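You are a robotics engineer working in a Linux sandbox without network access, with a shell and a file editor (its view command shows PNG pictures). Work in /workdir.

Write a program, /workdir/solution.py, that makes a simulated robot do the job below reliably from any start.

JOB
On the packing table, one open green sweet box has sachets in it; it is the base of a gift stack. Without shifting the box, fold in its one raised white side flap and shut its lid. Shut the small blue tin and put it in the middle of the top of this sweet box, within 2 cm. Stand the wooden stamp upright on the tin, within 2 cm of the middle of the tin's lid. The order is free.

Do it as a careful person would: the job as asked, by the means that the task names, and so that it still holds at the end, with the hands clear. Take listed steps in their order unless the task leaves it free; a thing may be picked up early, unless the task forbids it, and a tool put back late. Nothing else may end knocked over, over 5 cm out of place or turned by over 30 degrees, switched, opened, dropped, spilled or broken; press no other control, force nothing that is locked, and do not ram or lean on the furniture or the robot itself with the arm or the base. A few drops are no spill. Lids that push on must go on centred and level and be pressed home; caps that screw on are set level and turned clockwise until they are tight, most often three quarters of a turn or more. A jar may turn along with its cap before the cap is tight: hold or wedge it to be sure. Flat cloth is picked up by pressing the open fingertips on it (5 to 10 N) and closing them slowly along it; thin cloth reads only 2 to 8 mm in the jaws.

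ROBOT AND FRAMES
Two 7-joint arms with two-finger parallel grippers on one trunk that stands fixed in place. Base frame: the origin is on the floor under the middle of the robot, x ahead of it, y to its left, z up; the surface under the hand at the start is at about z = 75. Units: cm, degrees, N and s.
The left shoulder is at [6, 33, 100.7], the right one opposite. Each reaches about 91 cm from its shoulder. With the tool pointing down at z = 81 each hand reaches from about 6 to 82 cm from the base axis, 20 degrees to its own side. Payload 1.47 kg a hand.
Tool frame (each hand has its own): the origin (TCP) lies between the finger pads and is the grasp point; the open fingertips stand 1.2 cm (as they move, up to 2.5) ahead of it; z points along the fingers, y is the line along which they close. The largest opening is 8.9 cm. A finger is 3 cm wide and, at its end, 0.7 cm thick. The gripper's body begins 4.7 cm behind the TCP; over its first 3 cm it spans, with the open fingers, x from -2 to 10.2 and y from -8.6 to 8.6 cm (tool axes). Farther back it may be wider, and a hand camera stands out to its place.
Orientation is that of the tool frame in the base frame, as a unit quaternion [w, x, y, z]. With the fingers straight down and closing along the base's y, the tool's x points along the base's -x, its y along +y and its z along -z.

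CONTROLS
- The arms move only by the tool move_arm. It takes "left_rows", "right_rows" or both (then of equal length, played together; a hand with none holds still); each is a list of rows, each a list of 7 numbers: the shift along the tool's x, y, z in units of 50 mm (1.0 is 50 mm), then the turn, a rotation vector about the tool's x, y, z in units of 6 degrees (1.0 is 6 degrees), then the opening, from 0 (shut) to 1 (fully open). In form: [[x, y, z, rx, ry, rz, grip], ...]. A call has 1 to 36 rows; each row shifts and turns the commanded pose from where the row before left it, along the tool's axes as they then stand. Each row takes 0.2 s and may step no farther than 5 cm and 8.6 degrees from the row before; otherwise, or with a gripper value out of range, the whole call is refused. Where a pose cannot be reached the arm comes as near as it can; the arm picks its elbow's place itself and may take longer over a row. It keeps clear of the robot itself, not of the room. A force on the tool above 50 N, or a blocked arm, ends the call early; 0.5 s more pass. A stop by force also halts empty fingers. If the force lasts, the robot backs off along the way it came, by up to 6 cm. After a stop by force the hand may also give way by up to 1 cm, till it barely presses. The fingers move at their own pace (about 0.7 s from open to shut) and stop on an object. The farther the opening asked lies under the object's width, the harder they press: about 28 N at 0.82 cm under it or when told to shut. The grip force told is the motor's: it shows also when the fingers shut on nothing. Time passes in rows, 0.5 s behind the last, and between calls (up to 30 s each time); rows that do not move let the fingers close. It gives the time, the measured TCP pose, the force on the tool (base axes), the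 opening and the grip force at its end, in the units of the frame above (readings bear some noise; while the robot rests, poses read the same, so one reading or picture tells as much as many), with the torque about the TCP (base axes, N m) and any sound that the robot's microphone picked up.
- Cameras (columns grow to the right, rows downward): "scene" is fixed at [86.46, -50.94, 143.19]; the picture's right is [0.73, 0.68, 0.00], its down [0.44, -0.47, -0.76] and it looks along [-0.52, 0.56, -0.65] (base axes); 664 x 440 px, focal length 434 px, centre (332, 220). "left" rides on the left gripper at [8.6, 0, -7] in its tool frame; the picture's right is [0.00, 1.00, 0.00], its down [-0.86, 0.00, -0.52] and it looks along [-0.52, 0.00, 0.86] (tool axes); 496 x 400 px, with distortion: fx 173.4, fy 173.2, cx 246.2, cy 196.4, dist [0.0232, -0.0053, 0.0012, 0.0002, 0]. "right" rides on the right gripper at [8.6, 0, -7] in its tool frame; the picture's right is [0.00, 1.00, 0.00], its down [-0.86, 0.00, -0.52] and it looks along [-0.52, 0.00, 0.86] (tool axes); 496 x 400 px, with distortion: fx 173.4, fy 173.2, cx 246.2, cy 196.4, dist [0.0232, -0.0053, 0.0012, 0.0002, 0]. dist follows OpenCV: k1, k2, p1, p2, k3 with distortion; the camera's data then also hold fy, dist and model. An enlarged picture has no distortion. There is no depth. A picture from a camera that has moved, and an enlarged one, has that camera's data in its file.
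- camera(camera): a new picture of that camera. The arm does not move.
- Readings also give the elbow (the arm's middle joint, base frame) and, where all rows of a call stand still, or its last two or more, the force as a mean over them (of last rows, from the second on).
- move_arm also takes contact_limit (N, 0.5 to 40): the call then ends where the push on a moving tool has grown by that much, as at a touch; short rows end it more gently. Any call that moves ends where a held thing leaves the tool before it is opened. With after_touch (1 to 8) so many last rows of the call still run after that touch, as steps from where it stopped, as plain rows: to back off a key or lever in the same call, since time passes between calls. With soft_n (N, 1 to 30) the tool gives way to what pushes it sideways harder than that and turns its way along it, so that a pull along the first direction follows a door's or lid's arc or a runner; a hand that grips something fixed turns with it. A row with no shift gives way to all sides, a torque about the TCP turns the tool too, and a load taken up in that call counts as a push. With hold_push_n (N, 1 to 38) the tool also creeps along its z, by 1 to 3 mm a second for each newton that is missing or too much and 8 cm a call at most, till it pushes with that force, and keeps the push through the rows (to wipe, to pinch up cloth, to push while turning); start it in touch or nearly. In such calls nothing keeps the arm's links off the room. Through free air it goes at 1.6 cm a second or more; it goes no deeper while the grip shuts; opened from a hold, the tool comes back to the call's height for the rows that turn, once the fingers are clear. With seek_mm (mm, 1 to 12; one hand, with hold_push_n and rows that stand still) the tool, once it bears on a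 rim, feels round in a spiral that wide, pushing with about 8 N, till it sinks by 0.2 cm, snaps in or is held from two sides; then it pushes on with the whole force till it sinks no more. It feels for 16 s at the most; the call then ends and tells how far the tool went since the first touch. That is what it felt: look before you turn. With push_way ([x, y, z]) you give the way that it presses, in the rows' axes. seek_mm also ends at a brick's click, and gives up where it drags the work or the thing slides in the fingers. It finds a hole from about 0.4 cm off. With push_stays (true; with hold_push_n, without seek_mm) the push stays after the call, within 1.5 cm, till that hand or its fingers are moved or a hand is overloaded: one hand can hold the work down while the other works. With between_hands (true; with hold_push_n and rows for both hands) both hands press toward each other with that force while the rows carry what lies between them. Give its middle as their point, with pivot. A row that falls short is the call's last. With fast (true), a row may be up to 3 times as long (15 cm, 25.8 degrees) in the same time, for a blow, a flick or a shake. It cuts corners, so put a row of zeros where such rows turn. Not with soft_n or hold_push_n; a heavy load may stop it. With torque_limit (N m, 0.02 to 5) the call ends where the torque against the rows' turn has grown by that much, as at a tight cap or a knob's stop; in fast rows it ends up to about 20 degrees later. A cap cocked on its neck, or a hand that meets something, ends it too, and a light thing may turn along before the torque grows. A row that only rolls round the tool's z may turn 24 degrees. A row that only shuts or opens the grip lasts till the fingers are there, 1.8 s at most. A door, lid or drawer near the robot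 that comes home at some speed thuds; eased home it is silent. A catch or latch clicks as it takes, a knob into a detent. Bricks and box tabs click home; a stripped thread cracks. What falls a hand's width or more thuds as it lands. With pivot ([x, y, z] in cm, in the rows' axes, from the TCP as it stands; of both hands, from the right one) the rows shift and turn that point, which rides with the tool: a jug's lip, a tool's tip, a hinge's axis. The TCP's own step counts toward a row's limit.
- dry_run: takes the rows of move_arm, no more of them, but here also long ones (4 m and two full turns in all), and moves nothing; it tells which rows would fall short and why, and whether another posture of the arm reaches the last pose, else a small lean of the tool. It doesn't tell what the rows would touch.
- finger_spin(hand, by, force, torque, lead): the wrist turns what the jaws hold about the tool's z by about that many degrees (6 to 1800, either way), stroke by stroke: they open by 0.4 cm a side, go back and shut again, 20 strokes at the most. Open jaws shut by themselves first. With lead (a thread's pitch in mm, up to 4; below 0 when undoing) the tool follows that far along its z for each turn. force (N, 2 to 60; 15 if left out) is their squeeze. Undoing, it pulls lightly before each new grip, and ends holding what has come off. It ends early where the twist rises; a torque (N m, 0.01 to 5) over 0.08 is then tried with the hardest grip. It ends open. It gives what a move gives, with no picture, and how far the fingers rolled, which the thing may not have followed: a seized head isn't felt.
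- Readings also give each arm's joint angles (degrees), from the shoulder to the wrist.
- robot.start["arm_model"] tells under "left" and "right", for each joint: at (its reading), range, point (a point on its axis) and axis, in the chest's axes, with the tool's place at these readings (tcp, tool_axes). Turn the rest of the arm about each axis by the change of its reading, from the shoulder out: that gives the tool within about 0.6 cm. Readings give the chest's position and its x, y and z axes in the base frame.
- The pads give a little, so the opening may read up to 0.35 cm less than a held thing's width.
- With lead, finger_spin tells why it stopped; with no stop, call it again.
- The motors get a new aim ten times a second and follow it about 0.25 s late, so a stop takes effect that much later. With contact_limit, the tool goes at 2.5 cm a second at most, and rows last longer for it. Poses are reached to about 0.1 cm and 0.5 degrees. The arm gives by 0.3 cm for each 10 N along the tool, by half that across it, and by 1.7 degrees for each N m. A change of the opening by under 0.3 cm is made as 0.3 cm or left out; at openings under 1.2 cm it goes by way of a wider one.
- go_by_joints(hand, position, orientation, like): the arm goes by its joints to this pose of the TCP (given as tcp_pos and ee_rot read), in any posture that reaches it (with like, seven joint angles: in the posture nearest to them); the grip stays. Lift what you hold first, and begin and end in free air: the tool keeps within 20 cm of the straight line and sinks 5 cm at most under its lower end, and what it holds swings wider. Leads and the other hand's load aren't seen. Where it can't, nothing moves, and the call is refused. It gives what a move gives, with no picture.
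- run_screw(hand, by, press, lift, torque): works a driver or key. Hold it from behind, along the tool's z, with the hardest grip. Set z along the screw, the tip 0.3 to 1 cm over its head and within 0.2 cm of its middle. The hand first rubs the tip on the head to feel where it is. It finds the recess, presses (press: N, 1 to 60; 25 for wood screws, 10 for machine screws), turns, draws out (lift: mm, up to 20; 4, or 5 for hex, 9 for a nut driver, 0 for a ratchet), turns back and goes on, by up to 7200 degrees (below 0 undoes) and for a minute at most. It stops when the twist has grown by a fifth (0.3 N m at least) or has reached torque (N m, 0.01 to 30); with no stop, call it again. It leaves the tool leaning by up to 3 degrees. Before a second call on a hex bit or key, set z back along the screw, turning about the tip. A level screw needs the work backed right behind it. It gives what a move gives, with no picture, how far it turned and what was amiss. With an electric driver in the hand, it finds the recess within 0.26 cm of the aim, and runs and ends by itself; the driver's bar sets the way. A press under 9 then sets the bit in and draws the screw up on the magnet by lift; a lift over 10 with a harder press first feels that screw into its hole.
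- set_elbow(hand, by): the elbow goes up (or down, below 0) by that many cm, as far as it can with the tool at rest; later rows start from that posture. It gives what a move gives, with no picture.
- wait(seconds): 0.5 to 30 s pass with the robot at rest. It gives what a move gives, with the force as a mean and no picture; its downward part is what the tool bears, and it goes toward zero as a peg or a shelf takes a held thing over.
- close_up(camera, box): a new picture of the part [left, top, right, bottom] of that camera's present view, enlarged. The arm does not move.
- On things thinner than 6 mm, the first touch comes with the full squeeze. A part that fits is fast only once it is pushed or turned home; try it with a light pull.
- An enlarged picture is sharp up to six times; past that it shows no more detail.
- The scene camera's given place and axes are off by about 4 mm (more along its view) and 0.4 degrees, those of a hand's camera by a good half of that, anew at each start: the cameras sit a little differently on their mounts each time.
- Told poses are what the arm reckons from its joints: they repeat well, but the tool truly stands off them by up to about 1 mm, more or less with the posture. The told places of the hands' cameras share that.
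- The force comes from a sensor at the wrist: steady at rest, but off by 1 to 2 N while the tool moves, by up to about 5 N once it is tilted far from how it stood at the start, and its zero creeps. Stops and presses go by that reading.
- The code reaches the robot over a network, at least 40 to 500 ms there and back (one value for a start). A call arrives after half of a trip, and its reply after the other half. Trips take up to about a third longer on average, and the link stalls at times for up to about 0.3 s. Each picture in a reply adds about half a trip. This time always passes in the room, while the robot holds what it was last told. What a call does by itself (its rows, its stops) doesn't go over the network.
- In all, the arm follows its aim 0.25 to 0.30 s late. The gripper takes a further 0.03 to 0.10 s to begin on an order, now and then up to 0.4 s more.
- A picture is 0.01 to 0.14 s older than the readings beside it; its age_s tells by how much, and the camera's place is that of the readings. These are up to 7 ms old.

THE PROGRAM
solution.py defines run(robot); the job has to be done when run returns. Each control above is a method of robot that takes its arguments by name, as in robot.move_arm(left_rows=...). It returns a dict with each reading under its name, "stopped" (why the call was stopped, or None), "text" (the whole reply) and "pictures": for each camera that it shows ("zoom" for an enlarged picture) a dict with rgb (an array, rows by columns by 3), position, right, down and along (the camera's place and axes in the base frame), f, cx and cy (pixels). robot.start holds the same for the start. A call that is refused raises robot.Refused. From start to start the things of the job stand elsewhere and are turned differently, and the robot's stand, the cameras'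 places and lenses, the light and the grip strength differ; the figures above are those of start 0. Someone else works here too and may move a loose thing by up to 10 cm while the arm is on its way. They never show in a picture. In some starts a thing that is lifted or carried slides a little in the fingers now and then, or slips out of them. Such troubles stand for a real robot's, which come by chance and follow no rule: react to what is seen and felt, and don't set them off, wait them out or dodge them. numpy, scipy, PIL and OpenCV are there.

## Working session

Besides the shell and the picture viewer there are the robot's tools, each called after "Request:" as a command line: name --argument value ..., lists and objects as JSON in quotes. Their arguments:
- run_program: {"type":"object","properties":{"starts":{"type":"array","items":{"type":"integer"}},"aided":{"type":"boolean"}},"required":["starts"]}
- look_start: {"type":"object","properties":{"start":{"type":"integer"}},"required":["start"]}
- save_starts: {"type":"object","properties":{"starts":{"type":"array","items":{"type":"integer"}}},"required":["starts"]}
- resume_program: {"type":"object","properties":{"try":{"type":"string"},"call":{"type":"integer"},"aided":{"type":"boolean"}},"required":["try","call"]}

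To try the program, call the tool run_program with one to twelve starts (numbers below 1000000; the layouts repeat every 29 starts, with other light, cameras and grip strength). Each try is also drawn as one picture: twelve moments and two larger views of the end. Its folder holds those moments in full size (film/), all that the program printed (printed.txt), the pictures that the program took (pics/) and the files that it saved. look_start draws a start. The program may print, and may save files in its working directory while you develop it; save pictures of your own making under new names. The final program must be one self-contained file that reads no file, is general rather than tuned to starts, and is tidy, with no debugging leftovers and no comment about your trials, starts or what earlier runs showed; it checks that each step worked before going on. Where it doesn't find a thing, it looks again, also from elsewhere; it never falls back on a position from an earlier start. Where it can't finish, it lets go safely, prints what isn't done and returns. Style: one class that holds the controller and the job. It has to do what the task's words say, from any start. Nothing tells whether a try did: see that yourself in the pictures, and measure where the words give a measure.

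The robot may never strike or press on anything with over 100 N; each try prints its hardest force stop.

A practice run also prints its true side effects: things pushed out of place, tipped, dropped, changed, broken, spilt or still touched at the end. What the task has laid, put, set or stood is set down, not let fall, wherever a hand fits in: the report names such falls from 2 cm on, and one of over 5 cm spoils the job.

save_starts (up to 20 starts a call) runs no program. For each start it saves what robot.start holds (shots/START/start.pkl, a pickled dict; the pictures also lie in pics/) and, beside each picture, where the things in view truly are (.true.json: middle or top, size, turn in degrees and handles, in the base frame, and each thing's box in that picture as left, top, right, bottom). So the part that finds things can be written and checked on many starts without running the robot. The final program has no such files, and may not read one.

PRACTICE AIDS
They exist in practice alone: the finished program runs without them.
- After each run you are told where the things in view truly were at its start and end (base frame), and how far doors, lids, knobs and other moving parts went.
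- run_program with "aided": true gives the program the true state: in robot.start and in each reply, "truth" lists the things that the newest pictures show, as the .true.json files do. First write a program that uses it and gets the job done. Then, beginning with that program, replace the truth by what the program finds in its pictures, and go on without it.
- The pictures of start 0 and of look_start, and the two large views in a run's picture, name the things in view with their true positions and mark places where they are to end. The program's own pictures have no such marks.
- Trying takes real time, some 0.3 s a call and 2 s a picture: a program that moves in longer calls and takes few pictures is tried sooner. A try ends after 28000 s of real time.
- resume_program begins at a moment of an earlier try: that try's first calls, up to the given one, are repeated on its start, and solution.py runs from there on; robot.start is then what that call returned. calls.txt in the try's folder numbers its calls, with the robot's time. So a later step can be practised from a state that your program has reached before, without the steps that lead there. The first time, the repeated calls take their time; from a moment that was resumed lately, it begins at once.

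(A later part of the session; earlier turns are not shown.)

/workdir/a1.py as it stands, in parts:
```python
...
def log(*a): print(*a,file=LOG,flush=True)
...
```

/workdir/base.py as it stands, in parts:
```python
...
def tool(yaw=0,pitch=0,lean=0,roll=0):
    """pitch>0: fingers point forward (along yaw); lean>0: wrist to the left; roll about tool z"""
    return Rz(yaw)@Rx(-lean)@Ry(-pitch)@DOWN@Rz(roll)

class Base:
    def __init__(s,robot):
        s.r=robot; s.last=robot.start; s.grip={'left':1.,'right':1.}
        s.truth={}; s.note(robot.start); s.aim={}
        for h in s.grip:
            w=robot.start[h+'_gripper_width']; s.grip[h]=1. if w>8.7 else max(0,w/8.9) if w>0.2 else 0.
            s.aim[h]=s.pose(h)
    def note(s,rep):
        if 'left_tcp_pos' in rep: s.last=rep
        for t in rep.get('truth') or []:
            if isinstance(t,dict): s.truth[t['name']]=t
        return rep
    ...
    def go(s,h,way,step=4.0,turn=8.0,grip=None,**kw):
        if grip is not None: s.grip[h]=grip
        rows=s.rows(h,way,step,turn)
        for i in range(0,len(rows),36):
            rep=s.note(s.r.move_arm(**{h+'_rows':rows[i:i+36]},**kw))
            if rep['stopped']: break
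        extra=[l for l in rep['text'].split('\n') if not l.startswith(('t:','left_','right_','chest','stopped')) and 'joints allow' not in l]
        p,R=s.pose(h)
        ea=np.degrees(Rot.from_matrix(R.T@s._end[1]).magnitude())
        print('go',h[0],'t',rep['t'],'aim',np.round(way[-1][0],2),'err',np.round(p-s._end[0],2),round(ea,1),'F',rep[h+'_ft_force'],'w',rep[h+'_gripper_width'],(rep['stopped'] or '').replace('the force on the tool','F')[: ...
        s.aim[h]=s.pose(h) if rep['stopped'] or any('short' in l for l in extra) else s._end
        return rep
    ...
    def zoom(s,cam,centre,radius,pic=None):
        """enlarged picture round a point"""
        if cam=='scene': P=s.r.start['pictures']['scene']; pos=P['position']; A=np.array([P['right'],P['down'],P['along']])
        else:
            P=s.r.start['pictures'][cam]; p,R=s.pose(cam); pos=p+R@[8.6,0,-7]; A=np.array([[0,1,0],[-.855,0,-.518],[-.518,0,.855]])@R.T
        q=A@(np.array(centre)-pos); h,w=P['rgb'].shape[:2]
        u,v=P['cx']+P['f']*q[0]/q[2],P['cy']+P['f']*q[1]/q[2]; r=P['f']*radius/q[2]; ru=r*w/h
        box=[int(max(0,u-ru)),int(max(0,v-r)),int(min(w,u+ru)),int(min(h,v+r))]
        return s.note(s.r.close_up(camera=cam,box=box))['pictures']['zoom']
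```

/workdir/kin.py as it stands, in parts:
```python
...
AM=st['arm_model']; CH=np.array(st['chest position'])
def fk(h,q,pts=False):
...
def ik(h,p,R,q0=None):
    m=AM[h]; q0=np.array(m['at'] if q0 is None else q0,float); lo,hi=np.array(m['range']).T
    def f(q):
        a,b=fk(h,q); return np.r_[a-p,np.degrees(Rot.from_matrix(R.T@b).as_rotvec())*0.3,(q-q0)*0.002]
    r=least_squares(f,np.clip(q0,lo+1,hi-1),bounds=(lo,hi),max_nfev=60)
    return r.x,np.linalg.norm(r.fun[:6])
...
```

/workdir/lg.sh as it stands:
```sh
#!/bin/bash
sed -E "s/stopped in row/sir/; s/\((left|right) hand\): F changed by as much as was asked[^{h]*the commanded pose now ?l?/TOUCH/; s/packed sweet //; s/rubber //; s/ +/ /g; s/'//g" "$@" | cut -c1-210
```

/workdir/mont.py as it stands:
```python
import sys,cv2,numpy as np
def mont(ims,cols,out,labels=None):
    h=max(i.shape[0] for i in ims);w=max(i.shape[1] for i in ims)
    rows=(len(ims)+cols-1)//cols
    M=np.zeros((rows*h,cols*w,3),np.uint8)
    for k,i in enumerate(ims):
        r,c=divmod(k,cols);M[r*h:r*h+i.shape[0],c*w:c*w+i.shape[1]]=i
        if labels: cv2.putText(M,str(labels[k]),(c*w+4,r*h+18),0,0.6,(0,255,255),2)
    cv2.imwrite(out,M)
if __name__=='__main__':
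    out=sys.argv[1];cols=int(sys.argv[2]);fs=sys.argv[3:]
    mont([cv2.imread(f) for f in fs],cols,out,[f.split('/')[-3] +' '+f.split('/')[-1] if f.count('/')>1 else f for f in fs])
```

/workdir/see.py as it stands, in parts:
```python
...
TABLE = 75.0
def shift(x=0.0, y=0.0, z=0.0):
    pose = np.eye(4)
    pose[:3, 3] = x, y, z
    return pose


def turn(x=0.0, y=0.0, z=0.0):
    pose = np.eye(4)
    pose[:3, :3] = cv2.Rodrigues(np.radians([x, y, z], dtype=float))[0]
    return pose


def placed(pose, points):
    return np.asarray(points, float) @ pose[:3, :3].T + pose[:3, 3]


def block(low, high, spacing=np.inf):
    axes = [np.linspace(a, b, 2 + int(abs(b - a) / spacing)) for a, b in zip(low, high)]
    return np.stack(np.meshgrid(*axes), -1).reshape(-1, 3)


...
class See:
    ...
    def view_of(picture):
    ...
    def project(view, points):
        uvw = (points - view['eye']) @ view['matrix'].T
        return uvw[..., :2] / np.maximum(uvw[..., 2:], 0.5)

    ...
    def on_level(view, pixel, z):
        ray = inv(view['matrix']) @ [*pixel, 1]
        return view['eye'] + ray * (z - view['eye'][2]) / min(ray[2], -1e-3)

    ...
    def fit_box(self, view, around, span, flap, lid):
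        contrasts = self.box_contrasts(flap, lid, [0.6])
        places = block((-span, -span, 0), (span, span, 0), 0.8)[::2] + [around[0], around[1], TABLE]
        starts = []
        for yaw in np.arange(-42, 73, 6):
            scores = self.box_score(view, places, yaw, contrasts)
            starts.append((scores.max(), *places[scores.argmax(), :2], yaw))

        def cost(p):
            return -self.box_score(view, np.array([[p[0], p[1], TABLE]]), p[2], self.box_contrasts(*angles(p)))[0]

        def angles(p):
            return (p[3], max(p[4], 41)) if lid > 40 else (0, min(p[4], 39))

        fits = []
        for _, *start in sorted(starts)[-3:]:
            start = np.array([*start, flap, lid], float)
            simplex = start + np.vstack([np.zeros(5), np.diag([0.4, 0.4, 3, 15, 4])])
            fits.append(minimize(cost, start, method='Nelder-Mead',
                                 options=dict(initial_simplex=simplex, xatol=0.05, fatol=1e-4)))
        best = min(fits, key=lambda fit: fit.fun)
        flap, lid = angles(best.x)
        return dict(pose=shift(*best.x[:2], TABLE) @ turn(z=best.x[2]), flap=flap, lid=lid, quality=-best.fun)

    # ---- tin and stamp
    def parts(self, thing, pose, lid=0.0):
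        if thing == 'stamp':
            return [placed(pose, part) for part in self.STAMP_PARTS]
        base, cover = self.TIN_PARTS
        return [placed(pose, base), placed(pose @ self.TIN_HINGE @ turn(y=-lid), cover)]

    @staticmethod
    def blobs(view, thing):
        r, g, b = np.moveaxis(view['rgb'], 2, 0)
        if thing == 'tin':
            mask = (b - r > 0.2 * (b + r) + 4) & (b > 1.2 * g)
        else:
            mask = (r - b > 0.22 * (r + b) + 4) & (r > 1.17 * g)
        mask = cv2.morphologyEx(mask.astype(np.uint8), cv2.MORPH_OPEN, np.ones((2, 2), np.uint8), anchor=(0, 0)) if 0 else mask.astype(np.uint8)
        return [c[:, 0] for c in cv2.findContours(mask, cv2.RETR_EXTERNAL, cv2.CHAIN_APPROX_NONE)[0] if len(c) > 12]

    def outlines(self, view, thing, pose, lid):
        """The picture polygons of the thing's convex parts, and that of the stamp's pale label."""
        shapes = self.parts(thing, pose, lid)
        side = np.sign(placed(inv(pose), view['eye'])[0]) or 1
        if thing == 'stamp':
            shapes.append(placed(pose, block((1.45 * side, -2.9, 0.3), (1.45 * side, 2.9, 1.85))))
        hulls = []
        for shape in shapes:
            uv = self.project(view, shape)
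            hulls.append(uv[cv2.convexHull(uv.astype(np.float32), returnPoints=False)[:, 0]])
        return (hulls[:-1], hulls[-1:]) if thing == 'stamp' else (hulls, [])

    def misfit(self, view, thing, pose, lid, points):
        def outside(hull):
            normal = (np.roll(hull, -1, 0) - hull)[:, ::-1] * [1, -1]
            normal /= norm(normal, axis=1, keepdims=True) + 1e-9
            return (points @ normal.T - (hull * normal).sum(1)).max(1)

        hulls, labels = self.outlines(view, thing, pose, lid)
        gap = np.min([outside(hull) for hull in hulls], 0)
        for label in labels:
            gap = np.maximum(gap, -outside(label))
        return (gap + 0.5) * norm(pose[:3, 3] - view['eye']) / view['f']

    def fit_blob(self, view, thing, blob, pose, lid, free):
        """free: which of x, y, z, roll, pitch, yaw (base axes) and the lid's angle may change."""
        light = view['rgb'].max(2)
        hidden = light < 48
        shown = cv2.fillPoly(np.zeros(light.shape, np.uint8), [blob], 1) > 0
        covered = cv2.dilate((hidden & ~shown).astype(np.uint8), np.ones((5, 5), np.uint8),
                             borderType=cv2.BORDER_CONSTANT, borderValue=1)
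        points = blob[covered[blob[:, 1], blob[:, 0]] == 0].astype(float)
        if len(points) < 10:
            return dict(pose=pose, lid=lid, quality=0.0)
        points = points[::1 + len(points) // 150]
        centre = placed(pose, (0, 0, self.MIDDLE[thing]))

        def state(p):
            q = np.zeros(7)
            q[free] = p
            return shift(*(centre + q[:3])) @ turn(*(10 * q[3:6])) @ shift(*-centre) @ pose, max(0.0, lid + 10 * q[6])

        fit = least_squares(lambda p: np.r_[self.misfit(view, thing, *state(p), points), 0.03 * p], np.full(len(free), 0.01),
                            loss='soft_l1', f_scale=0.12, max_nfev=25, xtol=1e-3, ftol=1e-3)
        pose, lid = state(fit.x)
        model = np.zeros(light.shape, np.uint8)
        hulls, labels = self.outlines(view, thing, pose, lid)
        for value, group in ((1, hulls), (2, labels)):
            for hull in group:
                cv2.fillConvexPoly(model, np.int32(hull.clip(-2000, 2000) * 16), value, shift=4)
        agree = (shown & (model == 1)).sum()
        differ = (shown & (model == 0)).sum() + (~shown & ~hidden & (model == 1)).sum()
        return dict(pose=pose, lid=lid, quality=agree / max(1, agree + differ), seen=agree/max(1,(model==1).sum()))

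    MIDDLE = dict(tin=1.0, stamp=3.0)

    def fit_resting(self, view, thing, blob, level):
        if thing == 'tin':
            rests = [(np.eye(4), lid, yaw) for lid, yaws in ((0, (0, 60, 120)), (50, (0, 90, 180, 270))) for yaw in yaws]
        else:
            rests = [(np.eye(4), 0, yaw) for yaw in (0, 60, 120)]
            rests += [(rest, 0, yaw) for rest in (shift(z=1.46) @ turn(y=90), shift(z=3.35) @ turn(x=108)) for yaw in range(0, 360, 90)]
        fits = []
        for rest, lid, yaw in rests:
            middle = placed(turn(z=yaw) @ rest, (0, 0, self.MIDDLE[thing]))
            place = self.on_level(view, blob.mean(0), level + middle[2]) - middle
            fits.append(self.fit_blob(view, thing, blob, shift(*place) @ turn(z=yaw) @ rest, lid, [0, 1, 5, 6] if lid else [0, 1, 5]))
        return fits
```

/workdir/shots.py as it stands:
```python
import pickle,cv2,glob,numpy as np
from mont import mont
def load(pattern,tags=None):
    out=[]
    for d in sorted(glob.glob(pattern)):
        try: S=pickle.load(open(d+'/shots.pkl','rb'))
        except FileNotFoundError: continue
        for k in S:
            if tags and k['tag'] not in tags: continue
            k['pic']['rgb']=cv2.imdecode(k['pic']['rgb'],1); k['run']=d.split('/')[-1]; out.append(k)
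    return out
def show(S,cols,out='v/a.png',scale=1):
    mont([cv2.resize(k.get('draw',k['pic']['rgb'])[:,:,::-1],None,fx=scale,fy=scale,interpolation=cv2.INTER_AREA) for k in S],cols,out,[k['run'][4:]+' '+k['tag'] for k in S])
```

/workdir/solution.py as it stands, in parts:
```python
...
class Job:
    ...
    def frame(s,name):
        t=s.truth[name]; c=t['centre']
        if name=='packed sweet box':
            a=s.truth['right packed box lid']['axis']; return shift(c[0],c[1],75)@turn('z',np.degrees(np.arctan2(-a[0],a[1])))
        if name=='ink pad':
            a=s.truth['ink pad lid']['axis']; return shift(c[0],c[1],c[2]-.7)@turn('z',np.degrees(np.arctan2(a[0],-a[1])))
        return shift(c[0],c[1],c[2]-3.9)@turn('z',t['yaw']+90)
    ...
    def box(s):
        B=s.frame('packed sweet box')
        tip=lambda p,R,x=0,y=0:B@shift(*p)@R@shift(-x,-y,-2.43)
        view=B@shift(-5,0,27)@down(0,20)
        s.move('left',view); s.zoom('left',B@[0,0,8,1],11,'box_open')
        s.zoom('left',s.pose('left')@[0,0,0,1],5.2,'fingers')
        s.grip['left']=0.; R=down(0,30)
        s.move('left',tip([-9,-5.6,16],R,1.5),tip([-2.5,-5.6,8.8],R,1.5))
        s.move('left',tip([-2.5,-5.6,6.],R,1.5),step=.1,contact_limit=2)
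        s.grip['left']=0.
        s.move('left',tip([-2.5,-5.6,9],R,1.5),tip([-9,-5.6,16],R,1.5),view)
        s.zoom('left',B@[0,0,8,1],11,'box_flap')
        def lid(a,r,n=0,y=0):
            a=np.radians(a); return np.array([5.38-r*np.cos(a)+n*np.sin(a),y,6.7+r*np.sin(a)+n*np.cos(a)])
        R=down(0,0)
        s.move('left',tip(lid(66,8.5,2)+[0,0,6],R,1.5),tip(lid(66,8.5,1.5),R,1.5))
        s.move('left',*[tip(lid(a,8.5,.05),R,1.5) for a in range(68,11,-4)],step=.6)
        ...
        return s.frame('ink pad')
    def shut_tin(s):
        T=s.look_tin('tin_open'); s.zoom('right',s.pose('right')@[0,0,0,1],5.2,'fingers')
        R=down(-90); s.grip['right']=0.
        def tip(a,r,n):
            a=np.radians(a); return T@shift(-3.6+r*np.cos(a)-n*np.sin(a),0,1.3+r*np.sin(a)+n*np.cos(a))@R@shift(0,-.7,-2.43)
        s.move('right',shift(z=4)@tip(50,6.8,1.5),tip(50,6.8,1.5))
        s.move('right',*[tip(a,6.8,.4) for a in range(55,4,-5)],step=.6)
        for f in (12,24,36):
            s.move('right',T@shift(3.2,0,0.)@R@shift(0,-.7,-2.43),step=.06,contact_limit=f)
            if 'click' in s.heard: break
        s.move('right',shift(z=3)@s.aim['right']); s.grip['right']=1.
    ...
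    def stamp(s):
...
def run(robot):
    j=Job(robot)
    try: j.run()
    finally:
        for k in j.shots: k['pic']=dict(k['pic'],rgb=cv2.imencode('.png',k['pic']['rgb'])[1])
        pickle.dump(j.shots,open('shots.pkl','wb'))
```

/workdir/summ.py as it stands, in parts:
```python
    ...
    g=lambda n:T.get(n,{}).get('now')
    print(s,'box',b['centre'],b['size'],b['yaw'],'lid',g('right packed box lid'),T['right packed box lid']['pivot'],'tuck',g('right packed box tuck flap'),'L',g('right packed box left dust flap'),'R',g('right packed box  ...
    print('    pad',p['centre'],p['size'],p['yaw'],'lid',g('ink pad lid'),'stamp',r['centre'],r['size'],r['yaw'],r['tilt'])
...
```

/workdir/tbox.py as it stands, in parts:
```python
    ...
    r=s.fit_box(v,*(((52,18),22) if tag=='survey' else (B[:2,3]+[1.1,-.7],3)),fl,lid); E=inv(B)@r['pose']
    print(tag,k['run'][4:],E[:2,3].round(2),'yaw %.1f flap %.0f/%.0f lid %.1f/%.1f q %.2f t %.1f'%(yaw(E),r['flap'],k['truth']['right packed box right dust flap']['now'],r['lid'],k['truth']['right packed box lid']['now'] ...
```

View /workdir/v/a.png

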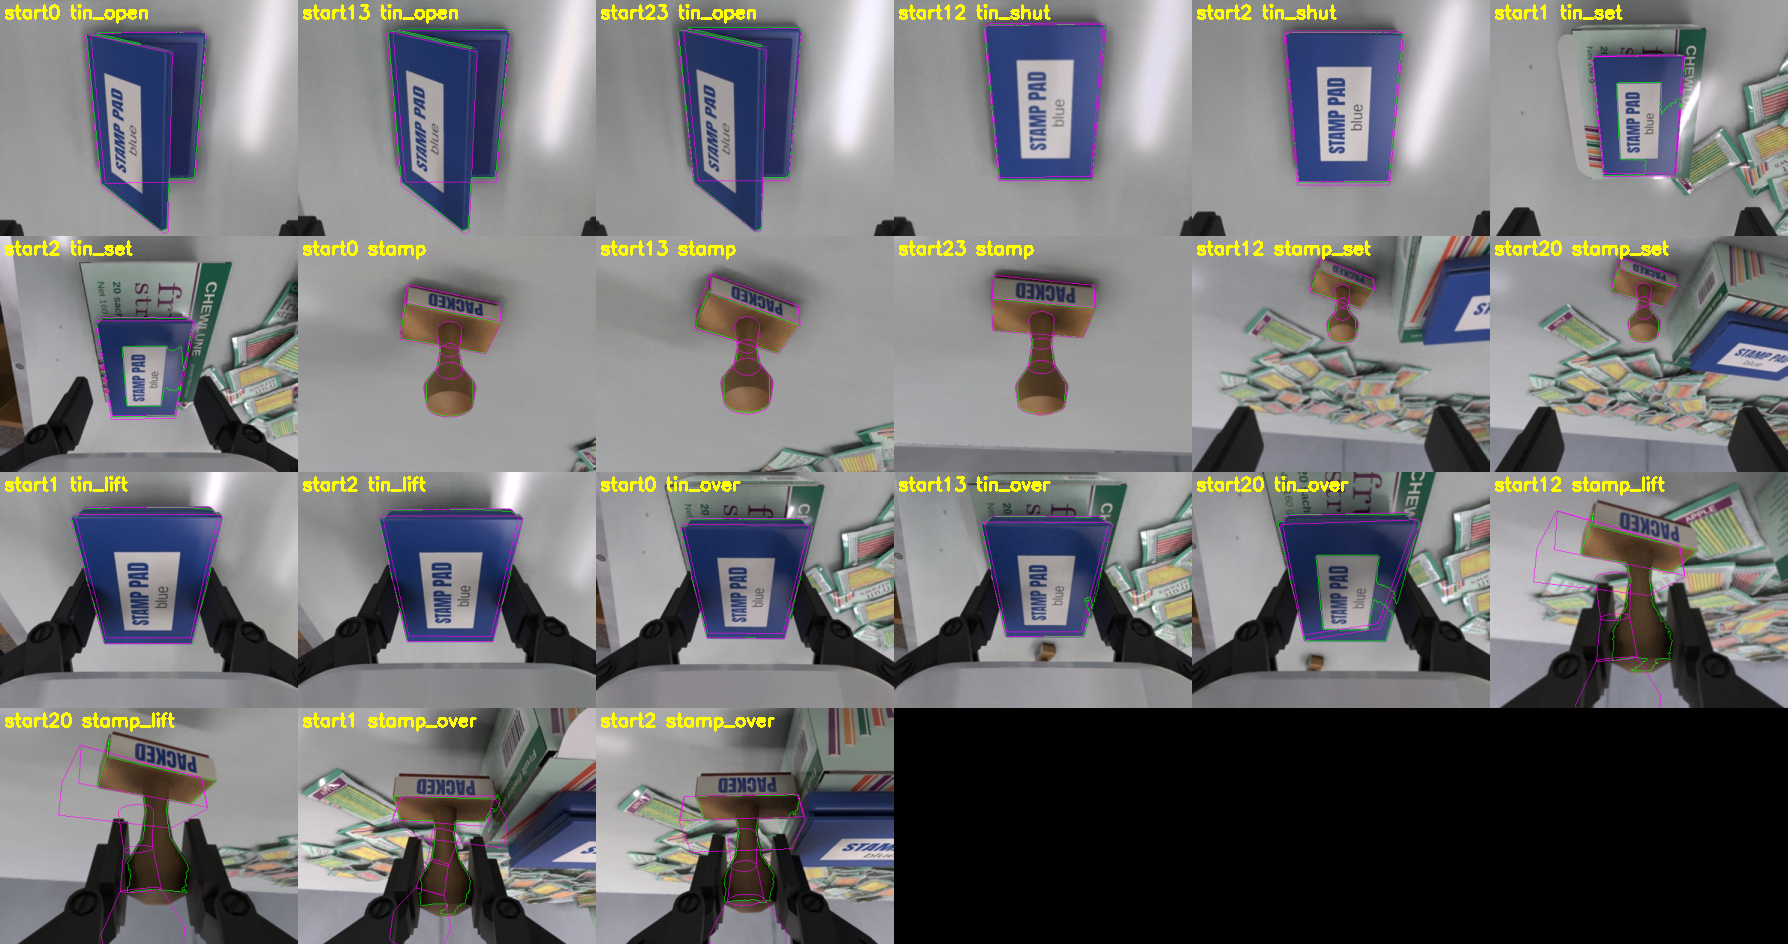

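```bash
cd /workdir && python - <<'E'
s=open('see.py').read()
s=s[:s.index("    # ---- tin and stamp")]
s+='''    # ---- tin and stamp
    MIDDLE = dict(tin=1.0, stamp=3.3)
    RADIUS = dict(tin=8.5, stamp=6.0)

    def parts(self, thing, pose, lid=0.0):
        """The thing's convex parts, and the frame and corners of its pale label."""
        if thing == 'stamp':
            label = pose @ shift(-1.45, 0, 1.1) @ turn(y=-90)
            return [placed(pose, part) for part in self.STAMP_PARTS], label, (0.78, 2.88)
        base, cover = self.TIN_PARTS
        hinge = pose @ self.TIN_HINGE @ turn(y=-lid)
        return [placed(pose, base), placed(hinge, cover)], hinge @ shift(3.6, 0, 0.38), (1.75, 3.3)

    @staticmethod
    def colour_map(view, thing):
        """From 0 to 1: how clearly each pixel has the thing's colour."""
        r, g, b = np.moveaxis(view['rgb'], 2, 0)
        if thing == 'tin':
            lead = np.minimum((b - r - 3) / (b + r + 10) - 0.09, (b - g - 2) / (b + g + 10) - 0.06)
        else:
            lead = np.minimum((r - b - 3) / (r + b + 10) - 0.13, 2 * (r - g) / (r + g + 10) - 0.08)
        return np.clip(lead / 0.08, 0, 1)

    def outline_gap(self, view, thing, pose, lid, pixels):
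        """How far, in pixels, each pixel lies outside the coloured part of the thing's picture."""
        def outside(shape):
            uv = self.project(view, shape)
            hull = uv[cv2.convexHull(uv.astype(np.float32), returnPoints=False)[:, 0]]
            normal = (np.roll(hull, -1, 0) - hull)[:, ::-1] * [1, -1]
            normal /= norm(normal, axis=1, keepdims=True) + 1e-9
            return (normal @ pixels.T - (hull * normal).sum(1)[:, None]).max(0)

        shapes, label, (a, b) = self.parts(thing, pose, lid)
        gap = np.min([outside(shape) for shape in shapes], 0)
        if placed(inv(label), view['eye'])[2] > 0:
            gap = np.maximum(gap, -outside(placed(label, block((-a, -b, 0), (a, b, 0.01)))))
        return gap

    def fit_thing(self, view, thing, starts, free):
        """Fits the thing's silhouette from each start (pose, lid) and gives the best fit."""
        middle = placed(starts[0][0], (0, 0, self.MIDDLE[thing]))
        scale = view['f'] / norm(middle - view['eye'])
        cell = self.RADIUS[thing] * scale / 30
        pixels = self.project(view, middle) + cell * (np.mgrid[-35:36, -35:36].reshape(2, -1).T)

        def sample(image):
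            image = cv2.GaussianBlur(image, (0, 0), cell / 3)
            return map_coordinates(image, pixels.T[::-1], order=1)

        own = self.colour_map(view, thing)
        plain = np.clip((view['rgb'].max(2) - 40) / 25, 0, 1)
        if thing == 'tin':
            plain *= 1 - self.colour_map(view, 'stamp')
        shown, weight = sample(own), sample(np.maximum(own, plain))
        best = dict(cost=np.inf)
        for first, lid in starts:
            centre = placed(first, (0, 0, self.MIDDLE[thing]))
            chosen = free + [6] * bool(lid)

            def state(p):
                q = np.zeros(7)
                q[chosen] = p - 1
                return shift(*(centre + q[:3])) @ turn(*(12 * q[3:6])) @ shift(*-centre) @ first, abs(lid + 12 * q[6])

            def cover(gap):
                return 0.5 - 0.5 * np.tanh(gap / (0.7 * cell))

            def misfit(p):
                return np.r_[weight * (cover(self.outline_gap(view, thing, *state(p), pixels)) - shown), 0.5 * (p - 1)]

            fit = least_squares(misfit, np.ones(len(chosen)), max_nfev=30, xtol=2e-3, ftol=2e-3)
            if fit.cost < best['cost']:
                pose, angle = state(fit.x)
                gap = self.outline_gap(view, thing, pose, angle, pixels)
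                model, near = gap < 0, gap < scale
                agree = (weight * shown)[model].sum()
                quality = agree / max(weight[model].sum() + shown[near & ~model].sum(), 0.7 * model.sum(), 1)
                best = dict(cost=fit.cost, pose=pose, lid=angle, quality=quality)
        return best

    def resting_starts(self, view, thing, pixel, level):
        if thing == 'tin':
            rests = [(np.eye(4), 0, (0, 60, 120)), (np.eye(4), 50, (0, 90, 180, 270))]
        else:
            rests = [(rest, 0, (0, 90, 180, 270)) for rest in
                     (np.eye(4), shift(z=1.46) @ turn(y=90), shift(z=1.46) @ turn(y=-90), shift(z=3.35) @ turn(x=108))]
        starts = []
        for rest, lid, yaws in rests:
            for yaw in yaws:
                middle = placed(turn(z=yaw) @ rest, (0, 0, self.MIDDLE[thing]))
                place = self.on_level(view, pixel, level + middle[2]) - middle
                starts.append((shift(*place) @ turn(z=yaw) @ rest, lid))
        return starts
'''
open('see.py','w').write(s)
E
cat > tthing.py <<'E'
import sys,time,json
from see import *
from shots import load,show
s=See()
def yaw(T): return np.degrees(np.arctan2(T[1,0],T[0,0]))
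def true(k,thing):
    t=k['truth']
    if thing=='tin':
        c=t['ink pad']['centre']; a=t['ink pad lid']['axis']; return shift(c[0],c[1],c[2]-.7)@turn(z=np.degrees(np.arctan2(a[0],-a[1])))
    c=t['rubber stamp']['centre']; return shift(c[0],c[1],c[2]-3.9)@turn(z=t['rubber stamp']['yaw']+90)
def draw(v,thing,r):
    im=v['rgb'].clip(0,255).astype(np.uint8); H,W=im.shape[:2]
    g=s.outline_gap(v,thing,r['pose'],r['lid'],np.mgrid[:W,:H].reshape(2,-1).T.astype(float)).reshape(W,H).T
    m=(s.colour_map(v,thing)>.5).astype(np.uint8); im[m!=cv2.erode(m,None)]=(0,255,0); im[abs(g)<.6]=(255,0,255); return im
if __name__=='__main__':
 D=[]
 for tag in ('tin_open','tin_shut','tin_set','stamp','stamp_set','tin_lift','tin_over','stamp_lift','stamp_over'):
  thing=tag.split('_')[0]; R=[]
  for k in load('runs/01[12]*',[tag]):
    if 'start27' in k['run'] and thing=='stamp': continue
    T=true(k,thing); v=s.view_of(k['pic']); t=time.time()
    c=s.project(v,placed(T,(0.5,-.5,s.MIDDLE[thing])))
    if tag.endswith(('lift','over')): r=s.fit_thing(v,thing,[(shift(.5,-.3,.5)@T@turn(4,8,5),0)],[0,1,2,3,4,5])
    else: r=s.fit_thing(v,thing,s.resting_starts(v,thing,c,T[2,3]),[0,1,5])
    E=inv(T)@r['pose']
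    R.append([*E[:3,3],(yaw(E)+90)%180-90,np.degrees(np.arccos(min(1,E[2,2]))),r['lid'],r['quality'],time.time()-t])
    if r['quality']<.8 or norm(E[:3,3])>.7 or len(R)==1: k['draw']=draw(v,thing,r); D.append(k); print('   ',k['run'][4:],np.round(R[-1],2))
  print(tag,'median',np.median(R,0).round(2),'max',np.abs(R).max(0).round(2))
 show(D[:24],6,scale=.6)
E
python tthing.py
```

```text
    start0 [ 0.06 -0.19  0.    0.06  0.   49.31  0.9   0.43]
tin_open median [ 0.08  0.06  0.    0.15  0.   49.59  0.9   0.59] max [ 0.41  0.28  0.    0.52  0.   49.88  0.91  0.66]
    start0 [ 0.08 -0.17  0.   -0.05  0.    0.    0.89  0.97]
tin_shut median [ 0.16 -0.    0.    0.08  0.    0.    0.89  0.65] max [0.44 0.26 0.   0.57 0.   0.   0.9  0.97]
    start0 [ 0.03 -0.2   0.   -0.26  0.    0.    0.84  0.42]
tin_set median [0.19 0.03 0.   0.13 0.   0.   0.86 0.46] max [0.44 0.23 0.   0.6  0.   2.21 0.89 0.52]
    start0 [0.15 0.19 0.   0.58 0.   0.   0.92 1.43]
stamp median [-0.2   0.07  0.    0.63  0.    0.    0.91  1.29] max [0.46 0.35 0.   0.93 0.   0.   0.92 2.09]
    start0 [ 0.1   0.14  0.   -0.27  0.    0.    0.89  1.01]
    start1 [ -1.1   -3.27   3.35   5.66 108.     0.     0.86   1.51]
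    start23 [  4.36   0.2    3.35  86.16 108.     0.     0.3    1.96]
stamp_set median [-0.16  0.14  0.    0.73  0.    0.    0.9   1.26] max [  4.36   3.27   3.35  86.16 108.     0.     0.92   1.96]
    start0 [ 0.09 -0.22 -0.08 -0.03  0.73  0.    0.88  0.05]
tin_lift median [ 0.16 -0.02 -0.02  0.11  0.62  0.    0.89  0.05] max [0.43 0.25 0.37 0.54 1.1  0.   0.9  0.08]
    start0 [ 0.05 -0.18 -0.13 -0.06  0.64  0.    0.88  0.05]
    start2 [ 0.2   0.13 -0.25 -0.23  2.57  0.    0.41  0.09]
tin_over median [0.16 0.05 0.02 0.01 0.61 0.   0.89 0.06] max [0.42 0.2  0.29 0.27 2.57 0.   0.9  0.11]
    start0 [ 0.34  0.19 -0.13  0.8   0.66  0.    0.86  0.14]
    start1 [ 0.64 -0.02 -0.45 -0.39  1.03  0.    0.86  0.18]
    start2 [ 0.7   0.04 -0.7  -0.59  1.4   0.    0.85  0.15]
    start8 [-0.1   0.4  -0.06 20.65  3.32  0.    0.75  0.23]
stamp_lift median [ 0.01  0.03 -0.1   0.63  0.77  0.    0.86  0.19] max [ 0.7   0.4   0.7  20.65  3.32  0.    0.89  0.24]
    start0 [ 0.23  0.09 -0.15 -0.18  1.41  0.    0.83  0.12]
    start23 [-0.07 -0.29  0.59 17.65 21.98  0.    0.58  0.11]
    start8 [-0.27  0.27 -0.09  2.96  2.18  0.    0.78  0.37]
stamp_over median [ 0.03  0.09 -0.12  1.03  1.08  0.    0.85  0.19] max [ 0.47  0.29  0.59 17.65 21.98  0.    0.89  0.37]
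```

View /workdir/v/a.png

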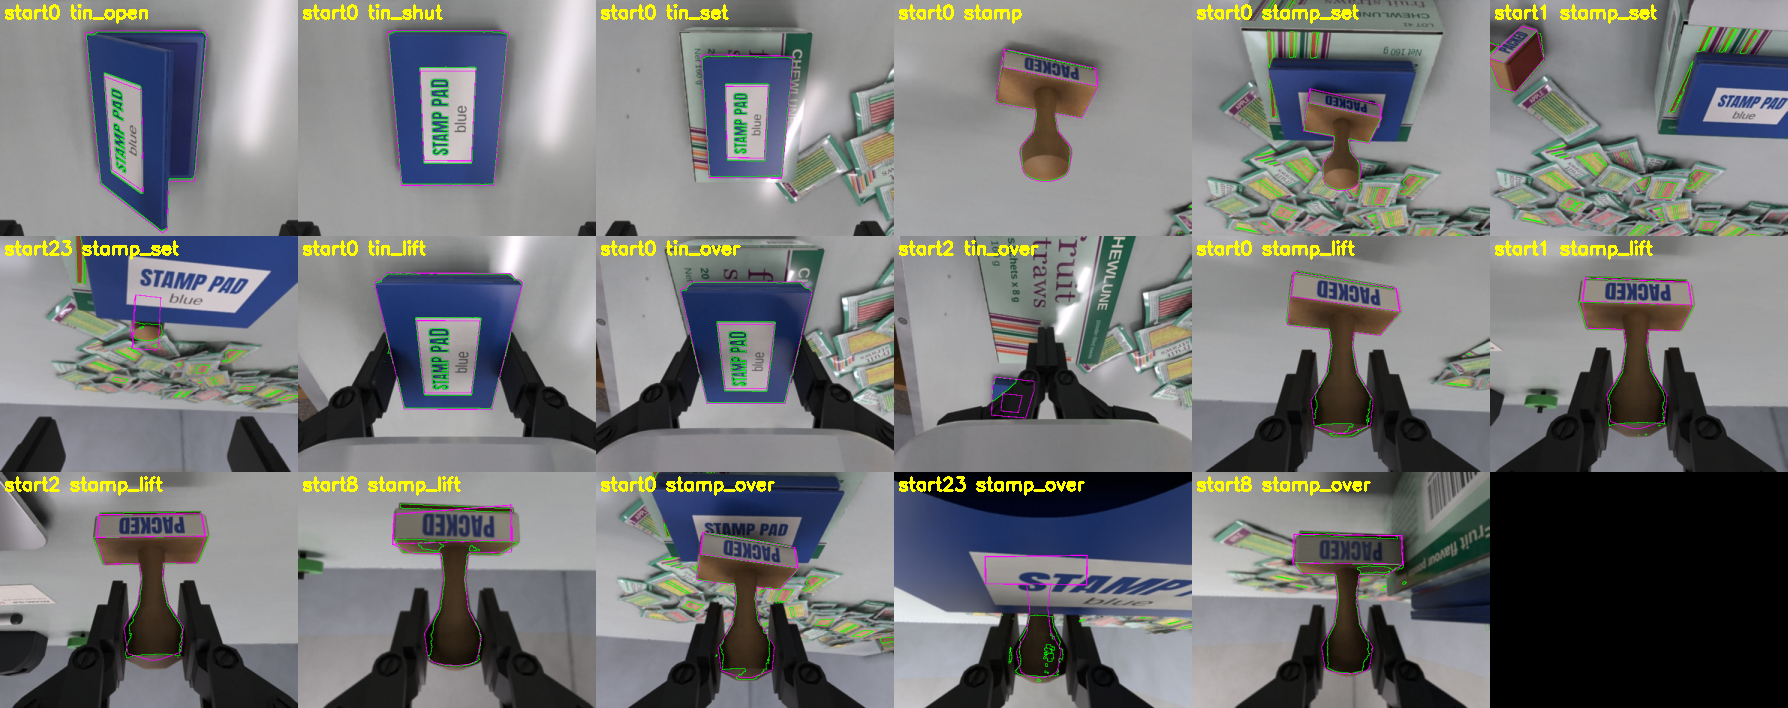

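```bash
cd /workdir && cat >> see.py <<'E'

    def spots(self, view, thing):
        """Patches of the thing's colour and size on the table, the likeliest first, as pixels."""
        r, g, b = np.moveaxis(view['rgb'], 2, 0)
        count, index, stats, centres = cv2.connectedComponentsWithStats(np.uint8(self.colour_map(view, thing) > 0.7))
        spots = []
        for i in np.flatnonzero(stats[1:, cv2.CC_STAT_AREA] >= 12) + 1:
            place = self.on_level(view, centres[i], TABLE + self.MIDDLE[thing])
            area = stats[i, cv2.CC_STAT_AREA] * (norm(place - view['eye']) / view['f']) ** 2
            size = np.log(area / (60 if thing == 'tin' else 15))
            if 22 < place[0] < 108 and abs(place[1]) < 55 and abs(size) < 1.8:
                patch = index == i
                strength = np.mean(abs(r - b)[patch] / (g[patch] + 30) ** 2)
                spots.append((strength * np.exp(-size ** 2 / 2), *centres[i]))
        return [np.array(spot[1:]) for spot in sorted(spots, reverse=True)]
E
cat > tspot.py <<'E'
import pickle,json,collections
from see import *
from shots import load
s=See(); C=collections.defaultdict(list)
def test(pic,T,key):
    v=s.view_of(pic)
    for thing,n in (('tin','ink pad'),('stamp','rubber stamp')):
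        c=np.array(T[n]['centre']); uv=s.project(v,c); H,W=v['rgb'].shape[:2]
        if not(10<uv[0]<W-10 and 10<uv[1]<H-10): C[key,thing].append('.'); continue
        sp=s.spots(v,thing); rk=[i for i,p in enumerate(sp) if norm(p-uv)*norm(c-v['eye'])/v['f']<4]
        C[key,thing].append(str(rk[0]) if rk else 'X')
for i in range(29):
    T={}
    for c in ['scene','left','right']:
        for t in json.load(open(f'shots/{i}/pics/000_{c}.true.json'))['things']: T.setdefault(t['name'],t)
    st=pickle.load(open(f'shots/{i}/start.pkl','rb'))
    for c in ['scene','left','right']: test(st['pictures'][c],T,c)
for k in load('runs/01[12]*',['survey']):
    if 'rubber stamp' in k['truth'] and 'ink pad' in k['truth']: test(k['pic'],k['truth'],'survey '+k['cam'])
for k,v in C.items(): print(k,' '.join(v))
E
python tspot.py; python - <<'E'
import sys; sys.path.insert(0,'/workdir')
import os; os.chdir('/workdir')
from kin import *
for h in AM: print(h,AM[h]['range'])
for h,s in (('right',-1),('left',1)):
  for p,R in (((40,20*s,108),tool(0,20)),((32,48*s,108),tool(50*s,20)),((30,45*s,108),tool(40*s,10)),((45,25*s,105),tool(10*s,35))):
    q,e=ik(h,np.array(p),R); print(h,p,q.round(0),round(e,2))
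q=AM['right']['at']; a,b,P=fk('right',q,True); print(np.round([b.T@(p-a) for p in P],1), P[1])
E
```

```text
('scene', 'tin') 0 0 0 0 0 0 0 0 0 0 0 0 0 0 0 0 0 0 0 0 0 0 0 0 0 0 0 0 0
('scene', 'stamp') 1 0 0 0 0 0 0 0 1 1 0 0 1 0 0 0 0 1 1 0 0 0 0 0 1 0 1 0 0
('left', 'tin') 0 0 0 0 0 0 0 . 0 0 0 0 0 0 0 0 0 0 0 0 0 0 0 0 0 0 0 0 0
('left', 'stamp') 0 0 4 X 1 0 0 . X X 1 0 1 0 3 X 1 X X 1 1 1 0 X X X 0 1 X
('right', 'tin') 0 0 0 0 0 0 0 0 0 0 0 0 0 0 0 0 0 0 0 0 0 0 0 0 0 0 0 0 0
('right', 'stamp') 0 0 3 0 0 2 0 0 2 1 0 0 0 0 0 1 0 0 1 0 0 0 1 0 0 0 0 0 0
('survey left', 'tin') 0 0 0 0 0 0 0 0 0
('survey left', 'stamp') 2 1 2 1 0 1 0 0 1
('survey right', 'tin') 0 0 0 0 0 0 0 0 0
('survey right', 'stamp') 2 1 0 0 0 0 0 0 3
left [[-175.0, 175.0], [-116.0, 118.0], [-175.0, 175.0], [-3.0, 181.0], [-175.0, 175.0], [-95.0, 178.0], [-175.0, 175.0]]
right [[-175.0, 175.0], [-116.0, 118.0], [-175.0, 175.0], [-3.0, 181.0], [-175.0, 175.0], [-95.0, 178.0], [-175.0, 175.0]]
right (40, -20, 108) [  54.  -40.  -20.  136.  -27.   68. -136.] 0.0
right (32, -48, 108) [  24.  -60.  -26.  142.  -39.   85. -122.] 0.0
right (30, -45, 108) [  28.  -61.  -27.  138.  -31.   92. -131.] 0.0
right (45, -25, 105) [  45.  -42.  -22.  147.  -46.   50. -122.] 0.0
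left (40, 20, 108) [  64.  -43.  -27.  135.  -33.   71. -131.] 0.0
left (32, 48, 108) [  34.  -65.  -29.  141.  -45.   91. -116.] 0.0
left (30, 45, 108) [  37.  -65.  -30.  137.  -36.   97. -125.] 0.0
left (45, 25, 105) [  57.  -45.  -30.  146.  -54.   57. -116.] 0.0
[[ 30.3 -18.3   9.5]
 [ 30.3 -18.3   9.5]
 [ 36.5 -29.6 -16.8]
 [ 32.7 -26.8 -18.9]
 [  5.7  -5.  -24.7]
 [  5.7  -5.  -24.7]
 [ -0.   -0.  -15. ]] [  6.   -33.   100.68]
```

```bash
cd /workdir && cat > main.py <<'E'
"""Builds a gift stack: shuts the sweet box and the tin, then stacks tin and stamp on the box.

Poses are 4 x 4 matrices in the base frame; lengths are in cm and angles in degrees. The frame of
each thing lies in the middle of its underside, with z up. The box's x points from its front to
its hinge, the tin's x from its hinge to its catch, and the stamp's x away from its label.
"""
import cv2
import numpy as np
from numpy.linalg import inv, norm
from scipy.ndimage import map_coordinates, maximum_filter1d
from scipy.optimize import least_squares, minimize
from scipy.spatial.transform import Rotation


def shift(x=0.0, y=0.0, z=0.0):
    pose = np.eye(4)
    pose[:3, 3] = x, y, z
    return pose


def turn(x=0.0, y=0.0, z=0.0):
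    """A rotation, given as a rotation vector."""
    pose = np.eye(4)
    pose[:3, :3] = cv2.Rodrigues(np.radians(np.array([x, y, z], float)))[0]
    return pose


def down(yaw=0.0, pitch=0.0, lean=0.0):
    """A tool that points down; at yaw 0, pitch swings its fingers ahead and lean to the right."""
    return turn(z=yaw) @ turn(x=-lean) @ turn(y=180 - pitch)


def placed(pose, points):
    return np.asarray(points, float) @ pose[:3, :3].T + pose[:3, 3]


def swing(start, end):
    """The rotation vector from one pose to another, in the axes of the first."""
    return Rotation.from_matrix(start[:3, :3].T @ end[:3, :3]).as_rotvec(degrees=True)


def distance(start, end):
    return norm(end[:3, 3] - start[:3, 3])


def heading(vector):
    return np.degrees(np.arctan2(vector[1], vector[0]))


def tilt(pose):
    return np.degrees(np.arccos(np.clip(pose[2, 2], -1, 1)))


def glide(start, end, step, step_angle):
    """Evenly spaced poses from start to end, both included."""
    rotation = swing(start, end)
    count = int(np.ceil(max(distance(start, end) / step, norm(rotation) / step_angle, 1) - 1e-6))
    way = end[:3, 3] - start[:3, 3]
    return [shift(*(t * way)) @ start @ turn(*(t * rotation)) for t in np.linspace(0, 1, count + 1)]


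def block(low, high, spacing=np.inf):
    """Points that fill a cuboid; without a spacing, its corners."""
    axes = [np.linspace(a, b, 2 + int(abs(b - a) / spacing)) for a, b in zip(low, high)]
    return np.stack(np.meshgrid(*axes), -1).reshape(-1, 3)


def lathe(*rings):
    """Points on rings (height, radius) round the z axis."""
    angles = np.linspace(0, 2 * np.pi, 14, endpoint=False)
    return np.array([[r * np.cos(a), r * np.sin(a), z] for z, r in rings for a in angles])


def outside(corners, points):
    """How far each 2D point lies outside the convex hull of the corners; negative inside it."""
    hull = corners[cv2.convexHull(corners.astype(np.float32), returnPoints=False)[:, 0]]
    normal = (np.roll(hull, -1, 0) - hull)[:, ::-1] * [1, -1]
    normal /= norm(normal, axis=1, keepdims=True) + 1e-9
    return (normal @ points.T - (hull * normal).sum(1)[:, None]).max(0)


class GiftStack:
    """The controller and the job. A step that goes wrong raises RuntimeError and is tried anew."""

    TABLE = 75.0
    SIDE = {'left': 1, 'right': -1}
    SHOULDER = np.array([6.0, 33.0, 100.7])
    HAND_CAMERA = np.array([[0, -0.855, -0.518, 8.6], [1, 0, 0, 0], [0, -0.518, 0.855, -7], [0, 0, 0, 1]])
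    SHUT_TIP = 2.43

    BOX_RIM = 6.6
    BOX_TOP = 6.7
    BOX_HINGE = shift(5.38, 0, BOX_TOP)
    TIN_TOP = 1.68
    TIN_HINGE = shift(-3.6, 0, 1.3)
    TIN_PARTS = [block((-3.55, -5.45, 0), (3.55, 5.45, 1.3)), block((0, -5.55, 0), (7.2, 5.55, 0.38))]
    STAMP_KNOB = (0, 0, 6.4)
    STAMP_PARTS = [block((-1.45, -2.93, 0.3), (1.45, 2.93, 1.9)), lathe((1.9, 0.78), (3.55, 0.59)),
                   lathe((3.55, 0.59), (5.1, 0.77)), lathe((5.1, 0.77), (6.4, 1.47), (7.5, 1.27), (7.8, 0.3))]
    MIDDLE = {'tin': (0, 0, 1.0), 'stamp': (0, 0, 3.3)}
    RADIUS = {'tin': 8.5, 'stamp': 6.0}
    GRASP_WIDTH = {'tin': 7.2, 'stamp': 2.9}

    def __init__(self, robot):
        self.robot = robot
        self.state = robot.start
        self.aim = {hand: self.pose(hand) for hand in self.SIDE}
        self.grip = {hand: 1.0 for hand in self.SIDE}
        self.seen = {}
        self.held = None
        self.clicks = 0
        self.box_shut = False
        self.tin_shut = False

    # ------------------------------------------------------------------ moving

    def pose(self, hand):
        w, x, y, z = self.state[hand + '_ee_rot']
        pose = shift(*self.state[hand + '_tcp_pos'])
        pose[:3, :3] = Rotation.from_quat([x, y, z, w]).as_matrix()
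        return pose

    def rows(self, hand, poses, step, step_angle):
        rows, last = [], self.aim[hand]
        for goal in poses:
            for pose in glide(last, goal, step, step_angle)[1:]:
                way = placed(inv(last), pose[:3, 3])
                rows.append([*map(float, way / 5), *map(float, swing(last, pose) / 6), self.grip[hand]])
                last = pose
        return rows

    def reaches(self, hand, poses):
        rows = self.rows(hand, poses, 100, 90)
        try:
            return 'would fall short' not in self.robot.dry_run(**{hand + '_rows': rows})['text']
        except self.robot.Refused:
            return False

    def play(self, hand, rows, **options):
        self.state = self.robot.move_arm(**{hand + '_rows': rows}, **options)
        self.clicks += 'click' in self.state['text'].partition('heard:')[2]
        return self.state['stopped']

    def move(self, hand, *poses, step=3.5, touch=None):
        """Moves through the poses. With touch (N), it stops at a contact and tells whether it did."""
        rows = self.rows(hand, poses, step, 7)
        options = {'contact_limit': touch} if touch else {}
        for first in range(0, len(rows), 36):
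            stopped = self.play(hand, rows[first:first + 36], **options)
            if stopped or 'out of reach' in self.state['text']:
                self.aim[hand] = self.pose(hand)
                if stopped and touch and 'left the tool' not in stopped:
                    return True
                raise RuntimeError(f'the {hand} hand did not arrive ({stopped or "out of reach"})')
        self.aim[hand] = poses[-1].copy()
        return False

    def fingers(self, hand, opening):
        self.grip[hand] = opening
        self.move(hand, self.aim[hand])
        return self.state[hand + '_gripper_width']

    def fingertip(self, frame, point, attitude, corner):
        """The tool pose that puts a corner (x, y) of the shut fingertips at a point of a frame."""
        return frame @ shift(*point) @ attitude @ shift(-corner[0], -corner[1], -self.SHUT_TIP)

    # ------------------------------------------------------------------ keeping clear

    @staticmethod
    def hand_shape(width):
        """Points of the fingers and points of the rest of the hand, in the tool frame."""
        half = width / 2
        tip = np.interp(width, [0, 2.2, 4.4, 7.1, 8.9], [2.45, 2.55, 2.4, 1.9, 1.25])
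        fingers = np.vstack([block((-1.5, half, -1.5), (1.5, half + 1, tip), 1.6),
                             block((-1.5, half, -4.7), (1.5, half + 3, -1.5), 1.6)])
        body = [((-2, -half - 4.2, -8), (2, half + 4.2, -4.7)), ((2, -2.3, -9.5), (10.4, 2.3, -4.7)),
                ((-7, -4, -13), (-3, 4, -8)), ((-4, -6, -17), (4, 6, -8)), ((-5, -5, -28), (5, 5, -17))]
        return np.vstack([fingers, fingers * [1, -1, 1]]), np.vstack([block(*part, 2.4) for part in body])

    def parts(self, thing, pose, lid=0.0):
        """The corner points of a thing's convex parts."""
        if thing == 'box':
            cover = block((-12.3, -7.2, -1.2 if lid > 20 else 0), (0, 7.2, 0))
            body = placed(pose, block((-5.4, -7.2, 0), (5.4, 7.2, self.BOX_TOP)))
            return [body] + [placed(pose @ self.BOX_HINGE @ turn(y=lid), cover)] * int(lid > 5)
        if thing == 'tin':
            return [placed(pose, self.TIN_PARTS[0]), placed(pose @ self.TIN_HINGE @ turn(y=-lid), self.TIN_PARTS[1])]
        return [placed(pose, part) for part in self.STAMP_PARTS]

    def headroom(self, points, margin, ignore=None, floor=TABLE):
        """The least height of the points over the floor and over the things within a margin of them."""
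        room = points[:, 2].min() - floor
        for thing, seen in self.seen.items():
            if thing != ignore:
                for part in self.parts(thing, seen['pose'], seen['lid']):
                    heights = points[outside(part[:, :2], points[:, :2]) < margin, 2]
                    room = min(room, heights.min(initial=np.inf) - part[:, 2].max())
        return room

    def hand_fits(self, pose, width, ignore=None):
        fingers, body = (placed(pose, points) for points in self.hand_shape(width))
        return (self.headroom(fingers, 0.6, ignore) > 0.05
                and self.headroom(body, 0.8, ignore, self.TABLE + 1.5) > 0.4)

    def route(self, hand, goal):
        """Waypoints for the empty hand to a goal, as high as it takes to clear the things."""
        shape = np.vstack(self.hand_shape(8.9))
        for level in (0, 92, 97, 102, 107):
            start, end = (shift(z=max(0, level - pose[2, 3])) @ pose for pose in (self.aim[hand], goal))
            if all(self.headroom(placed(pose, shape), 2.5) > 2 for pose in glide(start, end, 4, 15)):
                break
        return [start, end, goal]

    def travel(self, hand, goal):
        if distance(self.aim[hand], goal) > 0.5 or norm(swing(self.aim[hand], goal)) > 2:
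            self.move(hand, *self.route(hand, goal))

    def lookout(self, hand, ahead=40, aside=20, height=33):
        self.grip[hand] = 1.0
        self.travel(hand, shift(ahead, aside * self.SIDE[hand], self.TABLE + height) @ down(0, 20))

    def make_way_for(self, hand):
        other = 'left' if hand == 'right' else 'right'
        side = self.SIDE[other]
        self.travel(other, shift(34, 48 * side, self.TABLE + 33) @ down(35 * side, 10))

    def strain(self, hand, pose):
        """How awkward a pose is for an arm: far out, close in, or near the end of the wrist's roll."""
        side = self.SIDE[hand]
        arm = placed(pose, (0, 0, -24.7)) - self.SHOULDER * [1, side, 1]
        bearing = heading(pose[:3, 3] - self.SHOULDER * [1, side, 1])
        roll = (side * (heading(pose[:3, 1]) - 90 - bearing) + 15) % 360 - 15
        return (max(0, norm(arm) - 62) ** 2 / 10 + max(0, 38 - norm(arm)) / 2
                + max(0, 15 - roll) / 6 + max(0, roll - 130) / 30)

    # ------------------------------------------------------------------ pictures

    @staticmethod
    def view_of(picture):
        """A picture made ready for measuring: undistorted, smoothed and with neutral greys."""
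        f, rgb = picture['f'], np.ascontiguousarray(picture['rgb'])
        lens = np.array([[f, 0, picture['cx'] - 0.5], [0, picture.get('fy', f), picture['cy'] - 0.5], [0, 0, 1]])
        if picture.get('dist') is not None:
            rgb = cv2.undistort(rgb, lens, np.array(picture['dist'], float))
        rgb = cv2.GaussianBlur(rgb.astype(np.float32), (0, 0), 0.8)
        light = rgb.sum(2)
        rgb *= 160 / np.median(rgb[light >= np.median(light)], axis=0).clip(1)
        axes = np.array([picture[axis] for axis in ('right', 'down', 'along')], float)
        return {'rgb': rgb, 'eye': np.array(picture['position'], float), 'matrix': lens @ axes, 'f': f}

    @staticmethod
    def project(view, points):
        uvw = (points - view['eye']) @ view['matrix'].T
        return uvw[..., :2] / np.maximum(uvw[..., 2:], 0.5)

    @staticmethod
    def on_level(view, pixel, height):
        ray = inv(view['matrix']) @ [*pixel, 1]
        return view['eye'] + ray * (height - view['eye'][2]) / min(ray[2], -1e-3)

    def camera_pose(self, camera):
        if camera in self.SIDE:
            return self.pose(camera) @ self.HAND_CAMERA
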